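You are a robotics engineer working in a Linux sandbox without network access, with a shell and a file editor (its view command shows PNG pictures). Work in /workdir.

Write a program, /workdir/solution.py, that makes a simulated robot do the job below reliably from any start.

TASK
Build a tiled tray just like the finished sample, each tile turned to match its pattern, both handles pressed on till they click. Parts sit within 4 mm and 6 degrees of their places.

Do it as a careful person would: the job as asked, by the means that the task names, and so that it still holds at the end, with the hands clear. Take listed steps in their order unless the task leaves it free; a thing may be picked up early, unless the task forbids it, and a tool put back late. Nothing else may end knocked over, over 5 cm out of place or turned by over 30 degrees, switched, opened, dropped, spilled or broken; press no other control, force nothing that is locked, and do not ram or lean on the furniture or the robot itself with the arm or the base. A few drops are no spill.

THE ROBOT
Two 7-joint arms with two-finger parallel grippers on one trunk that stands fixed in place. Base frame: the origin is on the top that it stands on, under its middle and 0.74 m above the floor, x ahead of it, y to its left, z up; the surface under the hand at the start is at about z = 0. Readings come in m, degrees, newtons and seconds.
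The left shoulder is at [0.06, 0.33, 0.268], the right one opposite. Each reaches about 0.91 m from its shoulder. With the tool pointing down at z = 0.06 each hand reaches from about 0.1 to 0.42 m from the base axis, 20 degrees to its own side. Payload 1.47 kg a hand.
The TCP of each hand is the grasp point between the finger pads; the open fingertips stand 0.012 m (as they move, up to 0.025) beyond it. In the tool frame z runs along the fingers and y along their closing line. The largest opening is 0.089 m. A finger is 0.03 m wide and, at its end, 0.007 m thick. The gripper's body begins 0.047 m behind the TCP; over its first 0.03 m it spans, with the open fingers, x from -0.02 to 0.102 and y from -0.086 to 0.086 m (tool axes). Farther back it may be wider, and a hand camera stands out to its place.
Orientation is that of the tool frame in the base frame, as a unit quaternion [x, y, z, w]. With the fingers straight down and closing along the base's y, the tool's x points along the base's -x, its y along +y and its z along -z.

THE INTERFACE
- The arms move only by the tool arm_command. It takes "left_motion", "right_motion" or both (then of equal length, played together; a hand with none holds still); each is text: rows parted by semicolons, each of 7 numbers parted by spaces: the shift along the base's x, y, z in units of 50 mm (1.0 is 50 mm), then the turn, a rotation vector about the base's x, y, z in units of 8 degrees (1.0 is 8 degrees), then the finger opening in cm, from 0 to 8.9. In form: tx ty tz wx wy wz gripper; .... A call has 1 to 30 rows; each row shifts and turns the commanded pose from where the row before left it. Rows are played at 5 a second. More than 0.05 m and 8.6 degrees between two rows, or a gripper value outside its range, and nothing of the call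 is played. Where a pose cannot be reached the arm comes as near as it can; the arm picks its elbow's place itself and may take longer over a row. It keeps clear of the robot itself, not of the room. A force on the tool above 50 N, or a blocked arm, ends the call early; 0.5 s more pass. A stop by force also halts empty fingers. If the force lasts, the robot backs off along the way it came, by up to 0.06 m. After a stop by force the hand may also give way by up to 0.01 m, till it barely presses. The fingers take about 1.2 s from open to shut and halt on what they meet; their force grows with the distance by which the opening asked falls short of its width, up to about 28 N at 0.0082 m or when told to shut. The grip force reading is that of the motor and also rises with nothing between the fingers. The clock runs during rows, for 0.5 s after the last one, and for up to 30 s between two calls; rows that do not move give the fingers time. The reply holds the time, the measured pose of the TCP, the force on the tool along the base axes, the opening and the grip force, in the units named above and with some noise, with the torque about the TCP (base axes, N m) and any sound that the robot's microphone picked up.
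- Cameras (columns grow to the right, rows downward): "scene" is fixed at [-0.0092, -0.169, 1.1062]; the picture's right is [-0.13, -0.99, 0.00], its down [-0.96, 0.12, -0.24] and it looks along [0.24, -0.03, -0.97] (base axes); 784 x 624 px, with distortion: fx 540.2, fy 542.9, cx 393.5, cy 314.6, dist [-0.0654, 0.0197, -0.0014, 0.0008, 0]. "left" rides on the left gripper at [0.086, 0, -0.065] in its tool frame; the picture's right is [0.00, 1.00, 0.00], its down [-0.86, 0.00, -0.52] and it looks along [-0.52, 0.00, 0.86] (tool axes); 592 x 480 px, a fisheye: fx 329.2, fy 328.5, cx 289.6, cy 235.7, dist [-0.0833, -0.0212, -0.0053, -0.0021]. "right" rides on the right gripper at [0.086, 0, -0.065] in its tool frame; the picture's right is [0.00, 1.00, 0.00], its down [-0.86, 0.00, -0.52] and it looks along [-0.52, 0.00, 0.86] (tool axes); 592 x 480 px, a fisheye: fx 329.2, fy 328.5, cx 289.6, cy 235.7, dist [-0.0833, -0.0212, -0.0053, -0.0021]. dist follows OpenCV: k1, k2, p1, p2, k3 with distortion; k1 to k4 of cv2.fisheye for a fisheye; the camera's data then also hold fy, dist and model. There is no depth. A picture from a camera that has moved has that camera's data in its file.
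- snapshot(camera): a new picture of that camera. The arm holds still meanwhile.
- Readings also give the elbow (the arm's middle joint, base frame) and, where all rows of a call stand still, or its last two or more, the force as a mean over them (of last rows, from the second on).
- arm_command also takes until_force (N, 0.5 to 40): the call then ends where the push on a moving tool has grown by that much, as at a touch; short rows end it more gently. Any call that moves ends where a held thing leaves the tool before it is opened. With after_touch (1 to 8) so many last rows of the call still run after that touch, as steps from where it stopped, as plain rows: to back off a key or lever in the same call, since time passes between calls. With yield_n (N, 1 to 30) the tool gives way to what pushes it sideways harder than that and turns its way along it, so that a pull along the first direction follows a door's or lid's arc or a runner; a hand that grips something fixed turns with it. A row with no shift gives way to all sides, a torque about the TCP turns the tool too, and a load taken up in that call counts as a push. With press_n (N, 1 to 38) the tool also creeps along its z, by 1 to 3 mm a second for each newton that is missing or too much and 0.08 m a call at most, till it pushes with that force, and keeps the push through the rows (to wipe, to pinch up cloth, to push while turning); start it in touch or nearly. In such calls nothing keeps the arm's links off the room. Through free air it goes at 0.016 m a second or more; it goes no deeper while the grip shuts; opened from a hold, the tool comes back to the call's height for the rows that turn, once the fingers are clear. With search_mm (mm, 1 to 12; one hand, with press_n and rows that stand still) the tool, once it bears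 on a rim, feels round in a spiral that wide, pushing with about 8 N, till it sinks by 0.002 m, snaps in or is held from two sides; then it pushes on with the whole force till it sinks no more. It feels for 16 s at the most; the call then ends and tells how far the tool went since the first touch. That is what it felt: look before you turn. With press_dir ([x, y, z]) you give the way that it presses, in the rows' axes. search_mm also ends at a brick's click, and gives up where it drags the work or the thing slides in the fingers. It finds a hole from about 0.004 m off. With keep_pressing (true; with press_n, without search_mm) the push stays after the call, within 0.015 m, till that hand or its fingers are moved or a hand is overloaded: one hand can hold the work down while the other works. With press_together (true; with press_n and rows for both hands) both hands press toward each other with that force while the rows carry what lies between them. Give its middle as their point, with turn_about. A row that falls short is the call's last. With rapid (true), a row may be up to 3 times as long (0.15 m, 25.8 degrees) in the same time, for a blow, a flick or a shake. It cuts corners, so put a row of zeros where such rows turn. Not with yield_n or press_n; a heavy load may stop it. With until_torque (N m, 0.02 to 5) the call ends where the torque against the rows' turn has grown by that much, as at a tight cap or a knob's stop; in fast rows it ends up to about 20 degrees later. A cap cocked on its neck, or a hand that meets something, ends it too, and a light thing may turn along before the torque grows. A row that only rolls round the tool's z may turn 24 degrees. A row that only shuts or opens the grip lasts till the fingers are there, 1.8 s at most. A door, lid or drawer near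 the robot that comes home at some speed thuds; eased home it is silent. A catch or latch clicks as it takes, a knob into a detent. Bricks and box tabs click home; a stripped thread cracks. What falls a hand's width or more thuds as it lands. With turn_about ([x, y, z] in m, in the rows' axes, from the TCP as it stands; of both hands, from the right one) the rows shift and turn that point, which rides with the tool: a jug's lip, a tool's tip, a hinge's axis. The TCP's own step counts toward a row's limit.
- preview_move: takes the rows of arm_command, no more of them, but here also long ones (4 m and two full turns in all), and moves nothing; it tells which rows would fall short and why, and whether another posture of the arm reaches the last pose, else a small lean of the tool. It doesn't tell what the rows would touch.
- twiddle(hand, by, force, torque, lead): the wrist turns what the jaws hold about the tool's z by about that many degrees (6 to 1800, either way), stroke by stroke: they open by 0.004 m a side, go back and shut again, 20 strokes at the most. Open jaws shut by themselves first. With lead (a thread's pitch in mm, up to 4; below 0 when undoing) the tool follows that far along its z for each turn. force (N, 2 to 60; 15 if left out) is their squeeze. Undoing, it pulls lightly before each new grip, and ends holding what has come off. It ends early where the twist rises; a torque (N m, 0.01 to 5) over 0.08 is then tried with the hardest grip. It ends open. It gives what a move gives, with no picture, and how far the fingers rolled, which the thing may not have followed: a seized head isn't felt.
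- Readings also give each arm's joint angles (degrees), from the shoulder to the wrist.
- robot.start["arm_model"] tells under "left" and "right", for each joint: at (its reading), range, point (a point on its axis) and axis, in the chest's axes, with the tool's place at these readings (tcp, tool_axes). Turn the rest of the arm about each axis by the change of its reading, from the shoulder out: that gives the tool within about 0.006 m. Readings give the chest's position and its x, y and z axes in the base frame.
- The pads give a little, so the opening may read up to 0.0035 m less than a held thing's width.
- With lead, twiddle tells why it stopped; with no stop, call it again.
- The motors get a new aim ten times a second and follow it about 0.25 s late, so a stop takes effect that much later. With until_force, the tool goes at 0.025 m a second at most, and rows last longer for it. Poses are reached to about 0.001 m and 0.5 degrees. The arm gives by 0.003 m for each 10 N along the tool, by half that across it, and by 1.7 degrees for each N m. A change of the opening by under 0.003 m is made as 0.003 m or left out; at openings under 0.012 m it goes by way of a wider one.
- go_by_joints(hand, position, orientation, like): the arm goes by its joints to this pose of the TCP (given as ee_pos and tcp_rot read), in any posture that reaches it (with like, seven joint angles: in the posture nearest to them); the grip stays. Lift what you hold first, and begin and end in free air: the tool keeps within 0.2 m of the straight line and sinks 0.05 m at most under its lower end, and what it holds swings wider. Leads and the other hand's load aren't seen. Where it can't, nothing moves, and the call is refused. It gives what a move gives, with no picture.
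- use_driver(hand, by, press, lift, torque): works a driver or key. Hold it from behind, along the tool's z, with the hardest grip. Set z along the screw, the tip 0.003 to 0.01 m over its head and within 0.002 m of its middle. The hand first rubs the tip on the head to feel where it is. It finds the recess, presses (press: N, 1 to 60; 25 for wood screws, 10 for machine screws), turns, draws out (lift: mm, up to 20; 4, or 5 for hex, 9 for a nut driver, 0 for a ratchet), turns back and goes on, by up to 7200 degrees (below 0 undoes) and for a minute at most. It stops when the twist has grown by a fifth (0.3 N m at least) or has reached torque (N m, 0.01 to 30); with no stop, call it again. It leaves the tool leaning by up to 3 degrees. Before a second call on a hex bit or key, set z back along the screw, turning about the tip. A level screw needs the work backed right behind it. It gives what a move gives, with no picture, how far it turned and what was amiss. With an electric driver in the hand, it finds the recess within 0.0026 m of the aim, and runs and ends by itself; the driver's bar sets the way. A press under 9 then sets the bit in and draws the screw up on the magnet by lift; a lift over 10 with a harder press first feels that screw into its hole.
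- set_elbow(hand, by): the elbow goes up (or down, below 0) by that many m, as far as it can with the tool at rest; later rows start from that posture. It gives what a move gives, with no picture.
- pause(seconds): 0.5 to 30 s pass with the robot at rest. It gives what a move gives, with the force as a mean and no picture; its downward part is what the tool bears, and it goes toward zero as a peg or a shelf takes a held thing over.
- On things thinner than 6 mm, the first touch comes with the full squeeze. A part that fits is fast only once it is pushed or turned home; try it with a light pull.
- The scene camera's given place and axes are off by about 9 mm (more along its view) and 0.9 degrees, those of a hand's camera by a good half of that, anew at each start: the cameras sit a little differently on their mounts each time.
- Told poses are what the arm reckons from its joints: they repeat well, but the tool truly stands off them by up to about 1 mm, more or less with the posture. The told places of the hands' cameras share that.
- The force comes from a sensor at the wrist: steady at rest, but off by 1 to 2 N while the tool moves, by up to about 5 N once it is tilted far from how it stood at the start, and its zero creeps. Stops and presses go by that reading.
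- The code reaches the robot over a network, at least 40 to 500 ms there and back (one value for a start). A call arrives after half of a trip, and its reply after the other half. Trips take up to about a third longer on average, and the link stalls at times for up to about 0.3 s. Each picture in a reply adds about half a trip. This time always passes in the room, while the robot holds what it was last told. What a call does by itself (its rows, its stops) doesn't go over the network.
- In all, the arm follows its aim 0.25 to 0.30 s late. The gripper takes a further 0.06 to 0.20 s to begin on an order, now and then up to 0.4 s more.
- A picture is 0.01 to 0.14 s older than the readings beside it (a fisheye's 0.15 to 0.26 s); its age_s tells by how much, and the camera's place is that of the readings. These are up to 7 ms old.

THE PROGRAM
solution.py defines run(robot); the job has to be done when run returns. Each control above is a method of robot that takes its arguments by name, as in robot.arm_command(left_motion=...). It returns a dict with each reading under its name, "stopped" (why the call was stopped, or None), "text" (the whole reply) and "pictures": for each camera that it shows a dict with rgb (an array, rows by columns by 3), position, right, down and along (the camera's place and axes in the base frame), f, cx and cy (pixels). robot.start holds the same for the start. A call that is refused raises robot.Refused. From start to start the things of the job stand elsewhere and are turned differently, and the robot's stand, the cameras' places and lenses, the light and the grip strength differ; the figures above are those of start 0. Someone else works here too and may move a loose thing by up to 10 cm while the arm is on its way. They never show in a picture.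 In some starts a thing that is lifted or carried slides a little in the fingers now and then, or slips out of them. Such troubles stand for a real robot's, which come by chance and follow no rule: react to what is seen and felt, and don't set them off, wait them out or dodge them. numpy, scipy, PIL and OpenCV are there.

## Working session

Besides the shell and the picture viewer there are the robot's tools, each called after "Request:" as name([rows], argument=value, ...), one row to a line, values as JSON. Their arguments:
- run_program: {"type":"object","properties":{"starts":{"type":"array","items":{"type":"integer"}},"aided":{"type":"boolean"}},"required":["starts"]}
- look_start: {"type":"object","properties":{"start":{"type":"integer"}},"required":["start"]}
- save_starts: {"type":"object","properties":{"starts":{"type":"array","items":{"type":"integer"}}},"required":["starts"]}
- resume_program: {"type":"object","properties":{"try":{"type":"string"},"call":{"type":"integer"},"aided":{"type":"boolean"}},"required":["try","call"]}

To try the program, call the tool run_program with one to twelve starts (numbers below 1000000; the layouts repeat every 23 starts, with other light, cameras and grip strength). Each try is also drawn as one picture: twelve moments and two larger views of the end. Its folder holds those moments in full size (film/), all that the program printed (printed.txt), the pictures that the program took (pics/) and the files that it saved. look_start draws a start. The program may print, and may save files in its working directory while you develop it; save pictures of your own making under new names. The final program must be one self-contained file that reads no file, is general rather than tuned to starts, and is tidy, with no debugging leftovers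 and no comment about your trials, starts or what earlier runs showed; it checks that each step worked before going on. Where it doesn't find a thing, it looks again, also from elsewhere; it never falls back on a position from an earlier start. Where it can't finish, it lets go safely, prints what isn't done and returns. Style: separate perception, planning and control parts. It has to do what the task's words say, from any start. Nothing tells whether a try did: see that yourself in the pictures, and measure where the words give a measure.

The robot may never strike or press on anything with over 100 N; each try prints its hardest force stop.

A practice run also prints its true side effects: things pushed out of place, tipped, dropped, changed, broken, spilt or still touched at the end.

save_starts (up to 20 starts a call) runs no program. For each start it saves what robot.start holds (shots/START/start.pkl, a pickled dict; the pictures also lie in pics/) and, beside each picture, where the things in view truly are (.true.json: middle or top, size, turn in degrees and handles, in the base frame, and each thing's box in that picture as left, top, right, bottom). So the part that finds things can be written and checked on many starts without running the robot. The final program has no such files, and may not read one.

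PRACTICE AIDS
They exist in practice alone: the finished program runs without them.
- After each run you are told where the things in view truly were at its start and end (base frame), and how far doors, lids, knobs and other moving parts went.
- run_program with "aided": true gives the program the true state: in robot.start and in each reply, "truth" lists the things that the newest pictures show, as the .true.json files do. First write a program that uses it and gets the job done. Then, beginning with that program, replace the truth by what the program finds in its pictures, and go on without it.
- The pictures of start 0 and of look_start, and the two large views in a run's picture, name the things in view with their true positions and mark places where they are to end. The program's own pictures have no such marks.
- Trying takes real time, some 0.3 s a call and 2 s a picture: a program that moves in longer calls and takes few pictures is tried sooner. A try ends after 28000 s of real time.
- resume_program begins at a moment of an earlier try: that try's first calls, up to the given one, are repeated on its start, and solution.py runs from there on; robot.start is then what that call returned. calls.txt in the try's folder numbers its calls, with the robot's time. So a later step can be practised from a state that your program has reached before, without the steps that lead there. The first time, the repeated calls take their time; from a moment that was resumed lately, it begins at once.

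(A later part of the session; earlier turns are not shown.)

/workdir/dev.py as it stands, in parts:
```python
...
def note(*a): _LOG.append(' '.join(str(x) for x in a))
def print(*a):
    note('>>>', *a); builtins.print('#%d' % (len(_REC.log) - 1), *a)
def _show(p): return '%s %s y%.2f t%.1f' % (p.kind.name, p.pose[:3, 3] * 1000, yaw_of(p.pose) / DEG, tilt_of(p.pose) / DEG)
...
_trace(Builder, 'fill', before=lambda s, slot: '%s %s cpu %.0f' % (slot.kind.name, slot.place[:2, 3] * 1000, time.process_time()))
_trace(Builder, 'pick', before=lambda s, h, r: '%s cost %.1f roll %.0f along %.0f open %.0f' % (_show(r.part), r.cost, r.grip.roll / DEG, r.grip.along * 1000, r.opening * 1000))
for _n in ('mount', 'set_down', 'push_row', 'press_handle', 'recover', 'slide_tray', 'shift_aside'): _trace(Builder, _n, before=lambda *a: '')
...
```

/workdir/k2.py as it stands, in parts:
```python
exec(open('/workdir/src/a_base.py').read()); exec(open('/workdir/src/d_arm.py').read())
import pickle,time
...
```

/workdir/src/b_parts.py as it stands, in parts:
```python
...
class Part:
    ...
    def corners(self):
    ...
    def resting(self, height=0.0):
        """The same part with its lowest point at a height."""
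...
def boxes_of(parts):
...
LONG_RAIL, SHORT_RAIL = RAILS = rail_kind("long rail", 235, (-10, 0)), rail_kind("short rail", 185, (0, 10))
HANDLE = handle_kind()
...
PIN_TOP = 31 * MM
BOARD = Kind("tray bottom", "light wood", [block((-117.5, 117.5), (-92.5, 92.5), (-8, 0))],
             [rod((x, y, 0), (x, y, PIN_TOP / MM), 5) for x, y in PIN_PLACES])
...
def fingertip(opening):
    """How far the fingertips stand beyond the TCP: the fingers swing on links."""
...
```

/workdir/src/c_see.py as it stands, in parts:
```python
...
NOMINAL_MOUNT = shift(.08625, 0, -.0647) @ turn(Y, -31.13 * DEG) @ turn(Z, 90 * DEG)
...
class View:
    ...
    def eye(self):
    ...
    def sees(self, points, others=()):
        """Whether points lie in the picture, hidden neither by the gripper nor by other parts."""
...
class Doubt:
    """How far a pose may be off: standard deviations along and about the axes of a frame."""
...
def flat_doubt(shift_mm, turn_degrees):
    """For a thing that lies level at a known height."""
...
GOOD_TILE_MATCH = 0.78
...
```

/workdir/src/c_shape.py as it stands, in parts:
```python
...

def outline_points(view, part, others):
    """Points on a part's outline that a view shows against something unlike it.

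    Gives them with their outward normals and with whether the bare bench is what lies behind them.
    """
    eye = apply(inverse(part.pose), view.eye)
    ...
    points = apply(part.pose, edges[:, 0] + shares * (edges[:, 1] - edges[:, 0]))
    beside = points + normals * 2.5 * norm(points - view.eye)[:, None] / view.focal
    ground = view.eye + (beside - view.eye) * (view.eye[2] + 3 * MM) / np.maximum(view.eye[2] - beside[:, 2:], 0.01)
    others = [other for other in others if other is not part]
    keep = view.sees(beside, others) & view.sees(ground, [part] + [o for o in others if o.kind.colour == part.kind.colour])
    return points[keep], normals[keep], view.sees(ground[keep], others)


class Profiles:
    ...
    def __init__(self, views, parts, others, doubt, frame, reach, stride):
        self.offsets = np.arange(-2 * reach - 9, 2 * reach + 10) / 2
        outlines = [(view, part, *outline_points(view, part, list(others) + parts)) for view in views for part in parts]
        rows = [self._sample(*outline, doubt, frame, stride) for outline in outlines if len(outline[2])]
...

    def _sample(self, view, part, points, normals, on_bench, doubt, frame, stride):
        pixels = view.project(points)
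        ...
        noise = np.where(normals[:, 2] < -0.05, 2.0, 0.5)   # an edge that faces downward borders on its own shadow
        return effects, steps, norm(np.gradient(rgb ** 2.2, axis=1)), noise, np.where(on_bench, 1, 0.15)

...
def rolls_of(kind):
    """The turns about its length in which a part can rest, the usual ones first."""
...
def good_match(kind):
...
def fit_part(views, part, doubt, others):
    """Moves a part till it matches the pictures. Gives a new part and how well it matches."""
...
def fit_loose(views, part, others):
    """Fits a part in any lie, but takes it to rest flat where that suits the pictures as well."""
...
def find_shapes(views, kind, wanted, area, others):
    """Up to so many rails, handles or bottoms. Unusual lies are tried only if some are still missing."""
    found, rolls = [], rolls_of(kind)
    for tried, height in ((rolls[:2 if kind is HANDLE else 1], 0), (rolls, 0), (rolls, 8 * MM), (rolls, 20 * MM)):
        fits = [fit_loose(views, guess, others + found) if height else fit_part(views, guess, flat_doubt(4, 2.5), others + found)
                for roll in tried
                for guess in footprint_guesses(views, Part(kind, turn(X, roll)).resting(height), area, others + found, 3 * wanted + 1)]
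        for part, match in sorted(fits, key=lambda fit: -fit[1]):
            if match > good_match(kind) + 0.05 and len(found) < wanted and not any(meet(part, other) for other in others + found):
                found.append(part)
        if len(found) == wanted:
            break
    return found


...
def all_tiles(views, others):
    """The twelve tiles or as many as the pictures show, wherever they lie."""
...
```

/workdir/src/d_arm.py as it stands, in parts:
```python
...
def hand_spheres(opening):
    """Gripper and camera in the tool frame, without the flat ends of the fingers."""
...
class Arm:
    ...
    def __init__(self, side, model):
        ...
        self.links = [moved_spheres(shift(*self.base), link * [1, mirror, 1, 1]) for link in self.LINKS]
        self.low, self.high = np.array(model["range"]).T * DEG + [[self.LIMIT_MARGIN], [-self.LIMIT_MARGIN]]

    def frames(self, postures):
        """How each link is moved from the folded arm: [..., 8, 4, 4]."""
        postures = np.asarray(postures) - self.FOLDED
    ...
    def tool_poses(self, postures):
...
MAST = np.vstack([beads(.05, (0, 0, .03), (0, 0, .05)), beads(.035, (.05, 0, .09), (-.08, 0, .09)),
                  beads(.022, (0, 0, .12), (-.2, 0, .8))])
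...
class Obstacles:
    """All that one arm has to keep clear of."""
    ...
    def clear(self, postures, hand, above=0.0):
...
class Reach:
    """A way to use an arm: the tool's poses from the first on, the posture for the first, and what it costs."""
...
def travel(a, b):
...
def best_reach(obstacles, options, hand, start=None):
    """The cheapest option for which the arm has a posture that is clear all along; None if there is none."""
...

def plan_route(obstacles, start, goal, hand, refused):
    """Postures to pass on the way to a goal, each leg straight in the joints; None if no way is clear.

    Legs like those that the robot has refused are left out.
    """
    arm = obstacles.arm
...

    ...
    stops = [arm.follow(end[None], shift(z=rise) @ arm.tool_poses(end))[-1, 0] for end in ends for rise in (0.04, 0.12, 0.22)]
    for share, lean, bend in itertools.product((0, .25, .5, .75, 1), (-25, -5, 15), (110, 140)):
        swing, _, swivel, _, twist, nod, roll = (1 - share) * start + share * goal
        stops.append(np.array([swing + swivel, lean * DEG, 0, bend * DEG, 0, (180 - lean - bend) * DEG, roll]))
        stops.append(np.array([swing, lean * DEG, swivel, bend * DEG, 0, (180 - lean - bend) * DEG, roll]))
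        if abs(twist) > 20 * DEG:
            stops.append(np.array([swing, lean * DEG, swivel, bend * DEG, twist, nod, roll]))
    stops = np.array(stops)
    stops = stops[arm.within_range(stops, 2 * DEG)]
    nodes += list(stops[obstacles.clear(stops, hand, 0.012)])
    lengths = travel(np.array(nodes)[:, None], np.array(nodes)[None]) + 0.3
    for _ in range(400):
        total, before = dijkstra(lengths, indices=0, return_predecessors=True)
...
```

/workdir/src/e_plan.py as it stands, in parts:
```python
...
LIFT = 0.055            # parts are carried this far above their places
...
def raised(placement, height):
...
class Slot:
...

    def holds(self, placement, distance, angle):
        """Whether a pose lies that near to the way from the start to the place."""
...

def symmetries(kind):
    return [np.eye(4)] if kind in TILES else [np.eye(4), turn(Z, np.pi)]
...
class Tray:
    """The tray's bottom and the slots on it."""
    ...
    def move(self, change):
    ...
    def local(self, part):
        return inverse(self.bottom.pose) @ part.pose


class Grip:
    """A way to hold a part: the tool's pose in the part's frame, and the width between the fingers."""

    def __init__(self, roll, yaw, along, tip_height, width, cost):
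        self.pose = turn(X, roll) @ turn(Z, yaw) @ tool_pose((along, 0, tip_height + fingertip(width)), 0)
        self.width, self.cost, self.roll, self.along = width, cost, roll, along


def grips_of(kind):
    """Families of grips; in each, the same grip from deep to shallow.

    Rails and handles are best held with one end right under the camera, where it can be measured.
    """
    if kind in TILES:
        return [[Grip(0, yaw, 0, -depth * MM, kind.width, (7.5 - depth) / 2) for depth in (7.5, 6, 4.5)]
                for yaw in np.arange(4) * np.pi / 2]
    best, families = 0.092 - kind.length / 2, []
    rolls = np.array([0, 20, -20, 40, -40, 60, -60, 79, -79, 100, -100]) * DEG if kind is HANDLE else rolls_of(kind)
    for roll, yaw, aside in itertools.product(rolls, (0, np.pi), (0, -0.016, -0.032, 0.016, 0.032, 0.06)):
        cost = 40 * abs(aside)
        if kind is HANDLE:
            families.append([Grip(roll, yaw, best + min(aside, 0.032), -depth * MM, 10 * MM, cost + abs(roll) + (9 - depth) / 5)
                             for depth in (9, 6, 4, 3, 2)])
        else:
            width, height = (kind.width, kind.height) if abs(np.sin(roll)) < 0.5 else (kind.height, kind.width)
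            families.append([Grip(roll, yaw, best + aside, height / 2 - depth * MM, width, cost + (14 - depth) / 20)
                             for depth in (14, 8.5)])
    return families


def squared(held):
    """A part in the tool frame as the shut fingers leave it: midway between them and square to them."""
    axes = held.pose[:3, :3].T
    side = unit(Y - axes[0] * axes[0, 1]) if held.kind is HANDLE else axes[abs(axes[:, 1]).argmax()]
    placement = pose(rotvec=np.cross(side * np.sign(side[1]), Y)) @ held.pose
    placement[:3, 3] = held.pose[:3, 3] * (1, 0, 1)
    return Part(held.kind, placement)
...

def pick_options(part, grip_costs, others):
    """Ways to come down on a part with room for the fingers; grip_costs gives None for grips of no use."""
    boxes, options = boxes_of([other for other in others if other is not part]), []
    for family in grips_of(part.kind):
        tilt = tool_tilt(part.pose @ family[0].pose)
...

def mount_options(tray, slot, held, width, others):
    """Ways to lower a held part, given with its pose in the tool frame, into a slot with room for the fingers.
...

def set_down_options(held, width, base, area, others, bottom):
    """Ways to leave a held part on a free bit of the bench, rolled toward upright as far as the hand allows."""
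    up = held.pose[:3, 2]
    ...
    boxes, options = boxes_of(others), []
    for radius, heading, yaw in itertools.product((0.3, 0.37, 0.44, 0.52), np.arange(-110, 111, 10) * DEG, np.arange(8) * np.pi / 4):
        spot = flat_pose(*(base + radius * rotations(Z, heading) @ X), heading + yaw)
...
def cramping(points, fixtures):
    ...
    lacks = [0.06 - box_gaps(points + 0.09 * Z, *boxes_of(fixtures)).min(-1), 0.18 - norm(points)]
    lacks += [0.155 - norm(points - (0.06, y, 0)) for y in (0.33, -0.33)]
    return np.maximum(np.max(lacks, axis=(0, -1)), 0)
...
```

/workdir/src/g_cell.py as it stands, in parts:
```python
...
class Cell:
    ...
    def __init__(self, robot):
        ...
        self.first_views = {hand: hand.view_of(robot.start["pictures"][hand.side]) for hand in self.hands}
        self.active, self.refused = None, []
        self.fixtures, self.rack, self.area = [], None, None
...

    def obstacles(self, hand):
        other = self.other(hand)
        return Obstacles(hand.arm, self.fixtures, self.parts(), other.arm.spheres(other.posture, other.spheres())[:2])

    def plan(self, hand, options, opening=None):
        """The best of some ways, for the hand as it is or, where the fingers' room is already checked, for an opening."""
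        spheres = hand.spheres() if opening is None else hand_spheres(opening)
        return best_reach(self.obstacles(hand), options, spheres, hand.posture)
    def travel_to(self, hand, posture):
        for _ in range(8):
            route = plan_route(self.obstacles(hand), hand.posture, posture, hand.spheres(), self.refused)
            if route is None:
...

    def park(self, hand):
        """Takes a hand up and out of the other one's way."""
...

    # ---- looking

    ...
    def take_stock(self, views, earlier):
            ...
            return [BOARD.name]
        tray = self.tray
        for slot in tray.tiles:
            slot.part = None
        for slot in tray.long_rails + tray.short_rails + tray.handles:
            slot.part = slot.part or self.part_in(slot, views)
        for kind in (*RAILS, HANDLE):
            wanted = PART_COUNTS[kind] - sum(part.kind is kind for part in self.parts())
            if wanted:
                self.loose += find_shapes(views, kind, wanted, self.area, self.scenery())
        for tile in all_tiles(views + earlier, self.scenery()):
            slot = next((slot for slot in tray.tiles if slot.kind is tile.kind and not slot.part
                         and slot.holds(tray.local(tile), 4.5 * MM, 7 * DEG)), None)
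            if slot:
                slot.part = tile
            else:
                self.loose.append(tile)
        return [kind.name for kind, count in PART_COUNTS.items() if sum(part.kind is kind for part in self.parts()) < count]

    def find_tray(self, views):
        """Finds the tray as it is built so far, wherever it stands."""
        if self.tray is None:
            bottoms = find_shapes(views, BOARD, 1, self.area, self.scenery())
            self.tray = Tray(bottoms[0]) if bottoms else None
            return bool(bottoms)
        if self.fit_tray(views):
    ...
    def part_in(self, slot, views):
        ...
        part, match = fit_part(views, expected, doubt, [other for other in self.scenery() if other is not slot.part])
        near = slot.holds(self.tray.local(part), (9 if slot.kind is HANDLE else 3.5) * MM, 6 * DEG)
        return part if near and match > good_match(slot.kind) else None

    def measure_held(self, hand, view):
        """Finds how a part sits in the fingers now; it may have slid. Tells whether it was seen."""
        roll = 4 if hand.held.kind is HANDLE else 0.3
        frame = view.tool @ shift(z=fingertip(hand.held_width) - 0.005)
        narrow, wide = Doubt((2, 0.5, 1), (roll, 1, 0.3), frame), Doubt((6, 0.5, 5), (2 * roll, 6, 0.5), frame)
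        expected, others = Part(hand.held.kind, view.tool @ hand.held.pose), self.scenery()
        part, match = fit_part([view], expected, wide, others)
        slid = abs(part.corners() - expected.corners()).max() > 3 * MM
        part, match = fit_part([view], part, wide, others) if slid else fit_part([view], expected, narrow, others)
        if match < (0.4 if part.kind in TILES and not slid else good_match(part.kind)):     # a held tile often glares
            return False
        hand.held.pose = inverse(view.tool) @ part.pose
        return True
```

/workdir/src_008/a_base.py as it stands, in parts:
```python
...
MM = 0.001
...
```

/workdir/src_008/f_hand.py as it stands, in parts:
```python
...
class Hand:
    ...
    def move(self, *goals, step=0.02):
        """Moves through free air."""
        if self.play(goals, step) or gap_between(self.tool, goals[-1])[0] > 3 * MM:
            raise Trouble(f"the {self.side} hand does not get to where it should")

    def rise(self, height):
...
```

```bash
cd /workdir && cp -r src src_009 && python - <<'EOF'
import re
def sub(path, old, new, count=1):
    s=open(path).read(); assert s.count(old)>=1,(path,old); open(path,'w').write(s.replace(old,new) if count==0 else s.replace(old,new,count))

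# ---------------- outlines
sub('src/c_shape.py','''def outline_points(view, part, others):
    """Points on a part's outline that a view shows against something unlike it.

    Gives them with their outward normals and with whether the bare bench is what lies behind them.
    """''','''def outline_points(view, part, fellows, others):
    """Points on a part's outline that a view shows against something unlike it; its fellows move with it.

    Gives them with their outward normals, with whether the bare bench shows beside them, and with whether
    it would show on both sides if the part and its fellows were not there.
    """''')
sub('src/c_shape.py','''    beside = points + normals * 2.5 * norm(points - view.eye)[:, None] / view.focal
    ground = view.eye + (beside - view.eye) * (view.eye[2] + 3 * MM) / np.maximum(view.eye[2] - beside[:, 2:], 0.01)
    others = [other for other in others if other is not part]
    keep = view.sees(beside, others) & view.sees(ground, [part] + [o for o in others if o.kind.colour == part.kind.colour])
    return points[keep], normals[keep], view.sees(ground[keep], others)
''','''    beside, within = (points + normals * pixels * norm(points - view.eye)[:, None] / view.focal for pixels in (2.5, -3))
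    ground, under = (view.eye + (spots - view.eye) * (view.eye[2] + 3 * MM) / np.maximum(view.eye[2] - spots[:, 2:], 0.01)
                     for spots in (beside, within))
    rest = [other for other in fellows + others if other is not part]
    keep = view.sees(beside, rest) & view.sees(ground, [part] + [o for o in rest if o.kind.colour == part.kind.colour])
    on_bench = view.sees(ground[keep], rest)
    return points[keep], normals[keep], on_bench, on_bench & view.sees(under[keep], others)
''')
sub('src/c_shape.py','outline_points(view, part, list(others) + parts))','outline_points(view, part, parts, others))')
sub('src/c_shape.py','def _sample(self, view, part, points, normals, on_bench, doubt','def _sample(self, view, part, points, normals, on_bench, telling, doubt')
sub('src/c_shape.py','noise, np.where(on_bench, 1, 0.15)','noise, np.where(telling, 1, 0.15)')

# ---------------- arm
sub('src/d_arm.py','''[-self.LIMIT_MARGIN]]
''','''[-self.LIMIT_MARGIN]]
        self.high[3] += 3 * DEG     # near the base the elbow has to fold nearly shut
        self.low[5] = 10 * DEG      # the wrist is never straight or bent backward
''')
sub('src/d_arm.py','''def plan_route(obstacles, start, goal, hand, refused):
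    """Postures to pass on the way to a goal, each leg straight in the joints; None if no way is clear.

    Legs like those that the robot has refused are left out.
    """''','''def plan_route(obstacles, start, goal, hand, refused, carrying):
    """Postures to pass on the way to a goal, each leg straight in the joints; None if no way is clear.

    Legs like those that the robot has refused are left out. A load is kept low, so that it has not far to fall.
    """''')
sub('src/d_arm.py','''    for share, lean, bend in itertools.product((0, .25, .5, .75, 1), (-25, -5, 15), (110, 140)):
        swing, _, swivel, _, twist, nod, roll = (1 - share) * start + share * goal
        stops.append(np.array([swing + swivel, lean * DEG, 0, bend * DEG, 0, (180 - lean - bend) * DEG, roll]))
        stops.append(np.array([swing, lean * DEG, swivel, bend * DEG, 0, (180 - lean - bend) * DEG, roll]))
        if abs(twist) > 20 * DEG:
            stops.append(np.array([swing, lean * DEG, swivel, bend * DEG, twist, nod, roll]))
''','''    for share, (lean, bend) in itertools.product((0, .25, .5, .75, 1), STOPOVERS * DEG):
        swing, _, swivel, _, _, _, roll = (1 - share) * start + share * goal
        stops.append(np.array([swing + swivel, lean, 0, bend, 0, np.pi - lean - bend, roll]))
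        stops.append(np.array([swing, lean, swivel, bend, 0, np.pi - lean - bend, roll]))
''')
sub('src/d_arm.py','''    lengths = travel(np.array(nodes)[:, None], np.array(nodes)[None]) + 0.3
''','''    heights = arm.tool_poses(np.array(nodes))[:, 2, 3]
    lengths = travel(np.array(nodes)[:, None], np.array(nodes)[None]) + 0.3 + 15 * carrying * np.maximum(heights - 0.09, 0)
''')
sub('src/d_arm.py','''def plan_route(''','''# Lean of the shoulder and bend of the elbow, in degrees, for stops on a way that is not straight.
STOPOVERS = np.array([(-25, 110), (-5, 110), (15, 110), (-25, 140), (-5, 140), (-16, 155), (-25, 163)])


def plan_route(''')
EOF
grep -n "lengths\[blocked\]" src/d_arm.py
```

```text
268:        lengths[blocked] = 1000
```

```bash
cd /workdir && python - <<'EOF'
def sub(path, old, new):
    s=open(path).read(); assert s.count(old)==1,(path,old,s.count(old)); open(path,'w').write(s.replace(old,new))
def between(path, a, b, new):
    s=open(path).read(); i=s.index(a); j=s.index(b,i) if b else len(s); open(path,'w').write(s[:i]+new+s[j:])
P='src/e_plan.py'
between(P,'class Grip:','def squared(','''class Grip:
    """A way to hold a part: the tool's pose in the part's frame, and the width between the fingers."""

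    def __init__(self, roll, yaw, pitch, along, tip_height, width, cost):
        self.pose = turn(X, roll) @ turn(Z, yaw) @ tool_pose((along, 0, tip_height), 0, pitch) @ shift(z=-fingertip(width))
        self.width, self.cost, self.roll, self.along = width, cost, roll, along


SLANTS = (0, 14 * DEG, 24 * DEG)    # a slanting hand reaches nearer to its base and farther from it


@functools.lru_cache(None)
def grips_of(kind, slant):
    """Families of grips; in each, the same grip from deep to shallow.

    Rails and handles are best held with one end right under the camera, where it can be measured.
    """
    pitches = {slant, -slant}
    if kind in TILES:
        return [[Grip(0, yaw, pitch, 0, -depth * MM, kind.width, (7.5 - depth) / 2) for depth in (7.5, 6, 4.5, 3)]
                for yaw in np.arange(4) * np.pi / 2 for pitch in pitches]
    best, families = 0.092 - kind.length / 2, []
    rolls = np.array([0, 20, -20, 40, -40, 60, -60, 79, -79, 100, -100]) * DEG if kind is HANDLE else rolls_of(kind)
    for roll, yaw, pitch, aside in itertools.product(rolls, (0, np.pi), pitches, (0, -0.016, -0.032, -0.06, 0.016, 0.032, 0.06)):
        cost = 40 * abs(aside)
        if kind is not HANDLE:
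            width, height = (kind.width, kind.height) if abs(np.sin(roll)) < 0.5 else (kind.height, kind.width)
            families.append([Grip(roll, yaw, pitch, best + aside, height / 2 - depth * MM, width, cost + (14 - depth) / 20)
                             for depth in (14, 8.5)])
        elif abs(aside) < 0.04:
            families.append([Grip(roll, yaw, pitch, best + aside, -depth * MM, 11 * MM, cost + abs(roll) + (9 - depth) / 5)
                             for depth in (9, 6, 4, 3, 2, 0)])
    return families


''')
sub(P,'def pick_options(part, grip_costs, others):','def pick_options(part, slant, grip_costs, others):')
sub(P,'    for family in grips_of(part.kind):','    for family in grips_of(part.kind, slant):')
between(P,'def mount_options(','def set_down_options(','''def over_the_tray(tray, tool):
    """A tool pose shifted till its camera looks out over the tray's edges: from outside, shadows blur them."""
    camera = inverse(tray.bottom.pose) @ tool @ NOMINAL_MOUNT
    ahead = abs(np.cross(camera[:3, 0], Z))[:2]
    inside = np.array([BOARD.length, BOARD.width]) / 2 - 0.04 + 0.028 * ahead
    step = np.clip(camera[:2, 3], -inside, inside) - camera[:2, 3]
    return shift(*tray.bottom.pose[:3, :2] @ step) @ tool


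def mount_options(tray, slot, held, width, others):
    """Ways to lower a held part, given with its pose in the tool frame, into a slot with room for the fingers.

    They begin with lookouts: a rail or a handle shows best beside the tray, and the tray from above it.
    """
    beside = shift(*0.035 * tray.bottom.pose[:3, :3] @ unit(slot.place[:3, 3] * (1, 1, 0)))
    options = []
    for half_turn in symmetries(slot.kind):
        place = slot.start @ half_turn
        tool = tray.bottom.pose @ place @ inverse(held.pose)
        across = slot.kind in TILES and abs(tool[:3, 1] @ tray.bottom.pose[:3, 0]) < 0.9
        if not across and finger_room(tool, (width, width + 0.006), boxes_of(others)) > -0.3 * MM:
            above = raised(tool, LIFT)
            way = [over_the_tray(tray, above), above, tool]
            options.append(Reach(way, 0.0 if slot.kind in TILES else 1.5, place=place))
            if slot.kind not in TILES:
                options.append(Reach([beside @ above, *way], place=place))
    return options


''')
sub(P,'"""Ways to leave a held part on a free bit of the bench, rolled toward upright as far as the hand allows."""','"""Ways to leave a held part on a free bit of the bench round an arm\'s base, as upright as the hand allows."""')
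sub(P,'(0.3, 0.37, 0.44, 0.52)','(0.3, 0.37, 0.44, 0.52, 0.6)')
sub(P,'lacks += [0.155 - norm','lacks += [0.225 - norm')

G='src/g_cell.py'
sub(G,'self.active, self.refused = None, []','self.active, self.parking, self.refused = None, {}, []')
between(G,'    def obstacles(self, hand):','    def plan(','''    def obstacles(self, hand):
        """What a hand has to keep clear of once it is given the bench."""
        other = self.other(hand)
        posture = self.parking_of(other) if other is self.active else other.posture
        return Obstacles(hand.arm, self.fixtures, self.parts(), other.arm.spheres(posture, other.spheres())[:2])

''')
sub(G,'hand.spheres(), self.refused)','hand.spheres(), self.refused, bool(hand.held))')
between(G,'    def park(self, hand):','    # ---- looking','''    def parking_of(self, hand):
        """A posture that is up and out of the other hand's way."""
        if hand not in self.parking:
            outward = 1 if hand is self.left else -1
            options = [Reach([tool_pose(hand.arm.base + (0.3 * np.cos(heading), 0.3 * np.sin(heading), 0.3), heading + yaw)],
                             -2 * outward * heading)
                       for heading in outward * np.arange(0, 71, 10) * DEG for yaw in np.array([90, 180, 270]) * DEG]
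            reach = best_reach(Obstacles(hand.arm, self.fixtures, [], (MAST[:, :3], MAST[:, 3])), options, hand_spheres(WIDE_OPEN))
            if reach is None:
                raise Trouble(f"no place to park the {hand.side} hand")
            self.parking[hand] = reach.posture
        return self.parking[hand]

    def use(self, hand):
        """Gives the bench to a hand."""
        if hand is not self.active:
            self.travel_to(self.other(hand), self.parking_of(self.other(hand)))
            self.active = hand
        if not hand.camera.calibrated:
            self.calibrate(hand)

''')
between(G,'        tray = self.tray\n        for slot in tray.tiles:','    def find_tray(','''        tray = self.tray
        for slot in tray.tiles:
            slot.part = None
        for kind in (*RAILS, HANDLE):
            for part in find_shapes(views, kind, self.lacking(kind), self.area, self.scenery()):
                self.sort_in(part)
            for slot in tray.slots:
                if slot.kind is kind and self.lacking(kind):
                    slot.part = slot.part or self.part_in(slot, views)
        for tile in all_tiles(views + earlier, self.scenery()):
            self.sort_in(tile)
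        return [kind.name for kind in PART_COUNTS if self.lacking(kind)]

    def lacking(self, kind):
        return max(PART_COUNTS[kind] - sum(part.kind is kind for part in self.parts()), 0)

    def sort_in(self, part):
        for slot in self.tray.slots:
            if slot.kind is part.kind and not slot.part and slot.holds(self.tray.local(part)):
                slot.part = part
                return
        self.loose.append(part)

''')
sub(G,'''        near = slot.holds(self.tray.local(part), (9 if slot.kind is HANDLE else 3.5) * MM, 6 * DEG)
        return part if near and match > good_match(slot.kind) else None''','''        return part if slot.holds(self.tray.local(part)) and match > good_match(slot.kind) else None''')
between(G,'    def measure_held(',None,'''    def measure_held(self, hand, view):
        """Finds how a part sits in the fingers. Tells how far it has slid, or None if it is not seen.

        The depth and slope of a bar show poorly: they are taken to be as gripped unless they clearly are not.
        """
        kind, frame = hand.held.kind, view.tool @ shift(z=fingertip(hand.held_width) - 0.005)
        roll, give = 1 if kind is HANDLE else 0.3, 1 if kind in TILES else 0.15
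        narrow, wide = Doubt((2, 0.5, give), (roll, give, 0.3), frame), Doubt((6, 0.5, 5), (6 * roll, 6, 0.5), frame)
        expected, others = Part(kind, view.tool @ hand.held.pose), self.scenery()
        free, free_match = fit_part([view], expected, wide, others)
        part, match = fit_part([view], expected, narrow, others)
        slid = norm(free.corners() - expected.corners()).max()
        if free_match > good_match(kind) and (slid > (3 if kind in TILES else 12) * MM or match < 0.5):
            part = fit_part([view], free, wide, others)[0]
        elif match < (0.4 if kind in TILES else 0.5):       # a held tile often glares
            return None
        hand.held.pose = inverse(view.tool) @ part.pose
        return norm(part.corners() - expected.corners()).max()

''')
between(P,'    def holds(','def symmetries(','''    def holds(self, placement):
        """Whether a part with that pose sits here, or on the way here from the start."""
        nearest = self.place.copy()
        nearest[0, 3] = np.clip(placement[0, 3], *sorted((self.start[0, 3], self.place[0, 3])))
        off = min(norm(apply(nearest @ half_turn, self.kind.corners) - apply(placement, self.kind.corners)).max()
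                  for half_turn in symmetries(self.kind))
        return off < (9 if self.kind is HANDLE else 5.5) * MM


''')
sub('src/c_shape.py','''    for tried, height in ((rolls[:2 if kind is HANDLE else 1], 0), (rolls, 0), (rolls, 8 * MM), (rolls, 20 * MM)):
''','''    for tried, height in ((rolls[:2 if kind is HANDLE else 1], 0), (rolls, 0), (rolls, 8 * MM), (rolls, 20 * MM)):
        if len(found) == wanted:
            break
''')
sub('src/c_shape.py','''                found.append(part)
        if len(found) == wanted:
            break
''','''                found.append(part)
''')
EOF
cat > src/h_build.py <<'EOF'
# ======================================================================================
# Control: the steps of the job
# ======================================================================================

FINGER_THICKNESS = 7 * MM
ROW_END = 99 * MM       # where the outer edge of a row is pushed to
MAX_SETBACKS = 25


class Builder:
    def __init__(self, cell):
        self.cell = cell
        self.chance = np.random.default_rng(0)
        self.setbacks = 0
        self.fresh_setbacks = 0     # since a part was last mounted
        self.clicked = []

    def hands_for(self, kind):
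        """The hands to try, the one nearer to the rack first for tiles."""
        cell = self.cell
        return [cell.left, cell.right] if kind in TILES and cell.rack.pose[1, 3] > 0.15 else [cell.right, cell.left]

    def plan(self, hand, options, opening):
        """The best of some ways; after setbacks, chance has a say so that the same one is not tried again and again."""
        for option in options:
            option.cost += self.chance.uniform(0, 0.6 * min(self.fresh_setbacks, 5))
        return self.cell.plan(hand, options, opening) if options else None

    # ---- taking and leaving

    def plan_pick(self, hand, parts, slant, grip_costs):
        options = [option for part in parts for option in pick_options(part, slant, grip_costs, self.cell.parts())]
        return self.plan(hand, options, max((option.opening for option in options), default=0))

    def come_down(self, hand, goal):
        hand.move(raised(goal, LIFT - 0.012), raised(goal, 0.022))
        if hand.feel(goal, 4 * MM, 4) > 2 * MM:
            raise Trouble("the fingers met something on their way down")

    def pick(self, hand, reach):
        cell, part = self.cell, reach.part
        cell.use(hand)
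        hand.open_to(reach.opening)
        cell.travel_to(hand, reach.posture)
        views = [hand.look()]
        seen, match = fit_loose(views, part, cell.scenery())
        if match < good_match(part.kind):
            seen, match = fit_loose([cell.look_at(hand, part.pose[:3, 3], 0.2, views)], part, cell.scenery())
            if match < good_match(part.kind):
                raise Trouble(f"a {part.kind.name} is no longer where it was")
            cell.travel_to(hand, reach.posture)
        part.pose = seen.pose
        self.come_down(hand, part.pose @ reach.grip.pose)
        cell.loose.remove(part)
        hand.grasp(part, reach.grip.width)
        hand.rise(LIFT)

    def set_down(self, hand, taker):
        """Leaves the held part on a free bit of the bench, upright if it can, where a hand will easily take it."""
        cell = self.cell
        options = set_down_options(hand.held, hand.held_width, taker.arm.base, cell.area, cell.scenery(), cell.tray.bottom)
        options.sort(key=lambda option: option.cost + 3 * norm(option.spot[:2, 3] - hand.tool[:2, 3]))
        batches = (options[first:first + 60] for first in range(0, len(options), 60))
        reach = next(filter(None, (self.plan(hand, batch, hand.held_width + 0.008) for batch in batches)), None)
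        if reach is None:
            raise Trouble(f"no free place for a {hand.held.kind.name}")
        _, down, back, away = reach.poses
        cell.travel_to(hand, reach.posture)
        hand.move(raised(down, 0.025))
        hand.feel(raised(down, -MM), 3 * MM, 5)
        part = hand.release(0.008)
        rest = hand.aim @ inverse(down)
        hand.move(rest @ back, step=0.01)
        hand.move(away)
        cell.loose.append(part)
        views = [cell.look_at(hand, part.pose[:3, 3], 0.22)]
        views.append(cell.look_at(hand, part.pose[:3, 3], 0.22, views))
        upright = Part(part.kind, flat_pose(*part.pose[:3, 3], yaw_of(part.pose))).resting()
        seen, match = fit_loose(views, upright, [other for other in cell.scenery() if other is not part])
        if match < good_match(part.kind) + 0.1:
            raise Trouble(f"a {part.kind.name} did not stay as it was set down")
        part.pose = seen.pose

    def shift_aside(self, parts, taker=None):
        """Moves one of some parts to where it is easy to take."""
        hands = self.hands_for(parts[0].kind)
        for slant, hand in itertools.product(SLANTS, hands):
            reach = self.plan_pick(hand, parts, slant, lambda grip: 0.0)
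            if reach:
                self.pick(hand, reach)
                self.cell.measure_held(hand, hand.look())
                return self.set_down(hand, taker or hands[0])
        raise Trouble(f"no hand can take a {parts[0].kind.name}")

    def slide_tray(self, goal):
        """Takes hold of a rail that sits on its pins and slides the tray over the bench."""
        cell, hand, tray = self.cell, self.cell.right, self.cell.tray
        cell.use(hand)
        options = [option for slot in tray.long_rails if slot.part for slant in SLANTS
                   for option in pick_options(slot.part, slant, lambda grip: 40 * abs(grip.along) - grip.cost, cell.parts())]
        for option in options:
            option.in_tray = inverse(tray.bottom.pose) @ option.poses[1]
            option.poses = [over_the_tray(tray, option.poses[0]), *option.poses, goal @ option.in_tray, raised(goal @ option.in_tray, LIFT)]
        reach = self.plan(hand, options, 0.028)
        if reach is None:
            raise Trouble("the tray cannot be slid to a roomier place")
        hand.open_to(reach.opening)
        cell.travel_to(hand, reach.posture)
        cell.follow_tray(hand)
        self.come_down(hand, tray.bottom.pose @ reach.in_tray)
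        hand.open_to(0.006)
        if not hand.grips(reach.grip.width):
            raise Trouble("the tray's rail is not between the fingers")
        start = hand.aim
        way = [blend(tray.bottom.pose, goal, share) @ inverse(tray.bottom.pose) @ start for share in (0.25, 0.5, 0.75, 1)]
        hand.play(way, 5 * MM, until_force=14)
        tray.move(hand.aim @ inverse(start))
        hand.open_to(0.022)
        hand.rise(LIFT)
        cell.follow_tray(hand, cell.look_at(hand, tray.bottom.pose[:3, 3], 0.22))

    # ---- filling a slot

    def fill(self, slot):
        """Fetches a part and mounts it; or, if none can be mounted as it lies, shifts one to a better place."""
        cell = self.cell
        parts = [part for part in cell.loose if part.kind is slot.kind]
        hands = self.hands_for(slot.kind)

        @functools.lru_cache(None)
        def mounting_cost(hand, grip):
            options = suits_mounting(slot.kind, grip) and mount_options(
                cell.tray, slot, Part(slot.kind, inverse(grip.pose)), grip.width, cell.parts())
            reach = options and best_reach(cell.obstacles(hand), options, hand_spheres(grip.width + 0.006))
            return reach.cost if reach else None

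        for slant, hand in itertools.product(SLANTS, hands):
            reach = self.plan_pick(hand, parts, slant, functools.partial(mounting_cost, hand))
            if reach:
                self.pick(hand, reach)
                self.mount(hand, slot)
                self.fresh_setbacks = 0
                return
        for slant, hand in itertools.product(SLANTS, hands):
            if any(mounting_cost(hand, grip) is not None for family in grips_of(slot.kind, slant) for grip in family):
                return self.shift_aside(parts, hand)
        raise Trouble(f"the place of a {slot.kind.name} cannot be reached")

    def mount(self, hand, slot):
        cell = self.cell
        reach = self.plan(hand, mount_options(cell.tray, slot, hand.held, hand.held_width, cell.parts()), hand.held_width + 0.006)
        if reach is None:
            raise Trouble(f"the {slot.kind.name} cannot be brought to its place")
        cell.travel_to(hand, reach.posture)
        (self.lay_tile if slot.kind in TILES else self.slip_on_pins)(hand, reach.place, reach.poses[:-2])
        hand.release(0.006)
        slot.part = Part(slot.kind, cell.tray.bottom.pose @ slot.start)
        hand.rise(LIFT)
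        if slot.kind in TILES:
            hand.move(reach.poses[0])
            views = [hand.look()]
            cell.follow_tray(hand, views[0])
            slot.part = (cell.part_in(slot, views)
                         or cell.part_in(slot, [cell.look_at(hand, slot.part.pose[:3, 3], 0.2, views)]))
            if slot.part is None:
                raise Trouble(f"the {slot.kind.name} does not sit in its place")

    def aim_for(self, hand, place, lookouts):
        """The tool's pose that puts the held part at a place in the tray. The first lookout shows it, the last the tray."""
        kind = hand.held.kind
        for lookout in lookouts:
            hand.move(lookout)
            view = hand.look()
            if lookout is lookouts[0]:
                slid = self.cell.measure_held(hand, view)
                if slid is None or slid > 12 * MM:
                    raise Trouble(f"the {kind.name} does not sit in the fingers as it should")
        self.cell.follow_tray(hand, view)
        return self.cell.tray.bottom.pose @ place @ inverse(hand.held.pose)

    def lay_tile(self, hand, place, lookouts):
        """Lowers a tile. One that belongs at a rail goes down a little way from it and is slid up to it."""
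        tray = self.cell.tray
        side = np.sign(np.round(place[1, 3], 2))
        hemmed_in = any(slot.part and abs(slot.start[0, 3] - place[0, 3]) < 0.03 for slot in tray.rows[2])
        run_up = 0 if hemmed_in else 3 * MM * side
        for spread in np.linspace(-0.4, 1.6, 8).clip(0) * MM:
            goal = raised(self.aim_for(hand, shift(y=self.chance.uniform(-spread, spread) - run_up) @ place, lookouts), 0.3 * MM)
            hand.move(raised(goal, LIFT - 0.012), raised(goal, 0.024))
            if hand.feel(goal, 3 * MM, 3) < 2.5 * MM:
                if run_up:
                    hand.play([shift(*tray.bottom.pose[:3, 1] * (run_up + 0.8 * MM * side)) @ goal], 2 * MM)
                return
            hand.move(raised(goal, LIFT - 0.012))
        raise Trouble(f"the {hand.held.kind.name} does not go down into its place")

    def slip_on_pins(self, hand, place, lookouts):
        """Lowers a rail or a handle over two pins. If it meets their tops, it looks again and tries a little aside."""
        kind = hand.held.kind
        entry = PIN_TOP - {LONG_RAIL: 0, SHORT_RAIL: 10 * MM, HANDLE: 20 * MM}[kind]
        for spread in np.linspace(-0.2, 1.3, 12).clip(0) * MM:
            along, one_end, other_end = self.chance.uniform(-spread, spread, 3)
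            aside = flat_pose(0.7 * along, (one_end + other_end) / 2, 0, (one_end - other_end) / kind.length)
            goal = self.aim_for(hand, place @ aside, lookouts)
            hand.move(raised(goal, LIFT - 0.008), raised(goal, entry + 9 * MM))
            if hand.feel(raised(goal, entry - 6 * MM), MM, 2.5) < 2 * MM and hand.feel(goal, 3 * MM, 5) < 7 * MM:
                return
            hand.move(raised(goal, LIFT - 0.008))
        raise Trouble(f"the {kind.name} does not go onto its pins")

    # ---- closing the rows

    def measure_tiles(self, hand):
        """Looks down on the tray and fits each tile in it."""
        cell, views, unseen = self.cell, [], self.cell.tray.tiles
        hand.open_to(WIDE_OPEN)
        while unseen and len(views) < 4:
            views.append(cell.look_at(hand, cell.tray.bottom.pose[:3, 3], 0.21, views))
            cell.follow_tray(hand, views[-1])
            fits = {slot: fit_part(views[-1:], slot.part, flat_doubt(4, 3), cell.scenery()) for slot in unseen}
            unseen = [slot for slot, (tile, match) in fits.items() if match < GOOD_TILE_MATCH or not slot.holds(cell.tray.local(tile))]
            for slot in set(fits) - set(unseen):
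                slot.part.pose = fits[slot][0].pose
        if unseen:
            raise Trouble("a tile in the tray is not where it was")

    def push_row(self, hand, row, outward):
        """Pushes the end of a row inward with the back of the shut fingers."""
        cell, tray = self.cell, self.cell.tray
        edge = tray.row_end(row, outward)

        def poses(yaw):
            start, end = (tray.bottom.pose @ tool_pose((outward * (x + FINGER_THICKNESS), row[0].place[1, 3], 2 * MM + fingertip(0)), yaw)
                          for x in (edge + 5 * MM, ROW_END))
            return [over_the_tray(tray, raised(start, LIFT)), raised(start, LIFT), start, end, raised(blend(end, start, 0.3), LIFT)]

        hand.open_to(0)
        reach = self.plan(hand, [Reach(poses(yaw), yaw=yaw) for yaw in (np.pi / 2, -np.pi / 2)], 0)
        if reach is None:
            raise Trouble("the end of a row cannot be reached")
        cell.travel_to(hand, reach.posture)
        cell.follow_tray(hand)
        _, _, start, end, _ = poses(reach.yaw)
        self.come_down(hand, start)
        hand.feel(end, 3 * MM, 5)
        front = outward * apply(inverse(tray.bottom.pose), hand.tool[:3, 3])[0] - FINGER_THICKNESS - 0.025
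        for slot in sorted(row, key=lambda slot: -outward * slot.place[0, 3]):
            ahead = min(front - outward * tray.local(slot.part)[0, 3], 0)
            slot.part.pose = tray.bottom.pose @ shift(outward * ahead) @ tray.local(slot.part)
            front = outward * tray.local(slot.part)[0, 3] - 0.05
        clear = blend(hand.aim, start, 0.3)
        hand.move(clear, raised(clear, LIFT))

    def make_room(self, rail):
        """Pushes the rows of tiles out of a short rail's place."""
        hand, tray, outward = self.cell.right, self.cell.tray, np.sign(rail.place[0, 3])
        self.cell.use(hand)
        for _ in range(4):
            self.measure_tiles(hand)
            rows = [row for row in tray.rows if tray.row_end(row, outward) > ROW_END + 1.8 * MM]
            if not rows:
                return
            for row in rows:
                self.push_row(hand, row, outward)
        raise Trouble("the rows of tiles do not close up")

    # ---- pressing a handle on

    def press_handle(self, slot):
        cell, hand = self.cell, self.cell.right
        cell.use(hand)
        hand.open_to(0)
        for along in (0.042, -0.042):
            def poses(yaw):
                home = cell.tray.bottom.pose @ slot.place @ tool_pose((along, 0, 5 * MM + fingertip(0)), yaw)
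                return [over_the_tray(cell.tray, raised(home, 0.03)), raised(home, 0.03), home]

            reach = self.plan(hand, [Reach(poses(yaw), yaw=yaw) for yaw in (np.pi / 2, -np.pi / 2)], 0)
            if reach is None:
                raise Trouble("a handle cannot be reached for pressing")
            cell.travel_to(hand, reach.posture)
            cell.follow_tray(hand)
            _, above, home = poses(reach.yaw)
            hand.move(above, raised(home, 0.014))
            for force in (5, 10, 10, 10):
                hand.feel(raised(home, -0.013), MM, force)
                note("press", force, (hand.tool[2, 3] - home[2, 3]) / MM, hand.reading("contact_force"), hand.readings["text"][-200:])
            hand.move(above)
        self.clicked.append(slot)

    # ---- the whole job

    def advance(self):
        """Does the next thing that the tray needs. Tells whether there was one."""
        cell, tray = self.cell, self.cell.tray
        empty = [slot for slot in tray.slots if slot.part is None]
        unpressed = [slot for slot in tray.handles if slot.part and slot not in self.clicked]
        if not empty and not unpressed:
            return False
        rails = sorted((slot for slot in tray.long_rails if slot.part is None), key=lambda slot: cramping(
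            apply(tray.bottom.pose @ slot.place, np.outer((-0.03, 0.03), X)), cell.fixtures))
        roomier = len(rails) < 2 and roomier_place(tray.bottom, cell.fixtures, cell.rack, cell.loose)
        strays = [part for part in cell.loose if in_the_way([tray.bottom.pose], part, 0.002 if roomier or rails else 0.024)]
        if strays:
            self.shift_aside(strays)
        elif roomier:
            goal, blockers = roomier
            self.shift_aside(blockers) if blockers else self.slide_tray(goal)
        elif rails:
            self.fill(rails[0])
        elif unpressed:
            self.press_handle(unpressed[0])
        else:
            if empty[0] in tray.short_rails:
                self.make_room(empty[0])
            self.fill(empty[0])
        return True

    def free_hands(self):
        for hand in self.cell.hands:
            if hand.tool[2, 3] < 0.09:
                if not hand.held:
                    hand.open_to(min(hand.width + 0.004, WIDE_OPEN))
                hand.rise(0.1 - hand.tool[2, 3])
            if hand.held:
                self.set_down(hand, hand)

    def recover(self):
        """Frees the hands and finds out how things stand."""
        self.free_hands()
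        if self.cell.tray is None:
            self.cell.find_rack()
        self.cell.survey()

    def build(self):
        """Works on till the tray is done or there have been too many setbacks."""
        unsure = True
        while self.setbacks < MAX_SETBACKS:
            try:
                if unsure:
                    self.recover()
                    unsure = False
                if not self.advance():
                    return
            except Exception as trouble:
                print("Trying again:", trouble)
                self.setbacks, self.fresh_setbacks, unsure = self.setbacks + 1, self.fresh_setbacks + 1, True


def run(robot):
    cell = Cell(robot)
    Builder(cell).build()
    for hand in cell.hands:
        cell.travel_to(hand, cell.parking_of(hand))
EOF
python - <<'EOF'
def sub(path, old, new):
    s=open(path).read(); assert s.count(old)==1,(path,old,s.count(old)); open(path,'w').write(s.replace(old,new))
sub('/workdir/src/e_plan.py','''        return inverse(self.bottom.pose) @ part.pose
''','''        return inverse(self.bottom.pose) @ part.pose

    def row_end(self, row, outward):
        """How far a row's tiles reach toward one end of the tray."""
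        return max((outward * apply(self.local(slot.part), slot.kind.corners)[:, 0]).max() for slot in row)
''')
sub('/workdir/src/f_hand.py','''        """Moves through free air."""
        if self.play(goals, step) or''','''        """Moves through free air."""
        if abs(goals[-1] - self.aim).max() < 1e-5:
            return
        if self.play(goals, step) or''')
sub('/workdir/dev.py',"    note('>>>', *a); builtins","    if a and not isinstance(a[-1], Trouble) and isinstance(a[-1], Exception): a = a + (traceback.format_exc(),)\n    note('>>>', *a); builtins")
sub('/workdir/dev.py',"'%s cost %.1f roll %.0f along %.0f open %.0f' % (_show(r.part), r.cost, r.grip.roll / DEG,","'%s %s cost %.1f tilt %.0f roll %.0f along %.0f open %.0f' % (h.side, _show(r.part), r.cost, tool_tilt(r.poses[0]) / DEG, r.grip.roll / DEG,")
EOF
cat > exp2.py <<'EOF'

# experiment: survey only
def _adv(self): return False
Builder.advance = _adv
EOF
cat > exp1.py <<'EOF'

# experiment: frame only
def _tray_init(self, bottom, f=Tray.__init__):
    f(self, bottom); self.slots = self.long_rails + self.short_rails + self.handles
Tray.__init__ = _tray_init
Builder.make_room = lambda self, rail: None
MAX_SETBACKS = 5
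EOF
grep -l "" runs/00[89]*/trace.txt; ./build.sh dev.py exp2.py
```

```text
runs/008_start14/trace.txt
runs/008_start20/trace.txt
runs/008_start22/trace.txt
runs/008_start9/trace.txt
runs/009_start0/trace.txt
runs/009_start14/trace.txt
runs/009_start20/trace.txt
runs/009_start22/trace.txt
runs/009_start7/trace.txt
runs/009_start9/trace.txt
2118 solution.py
```

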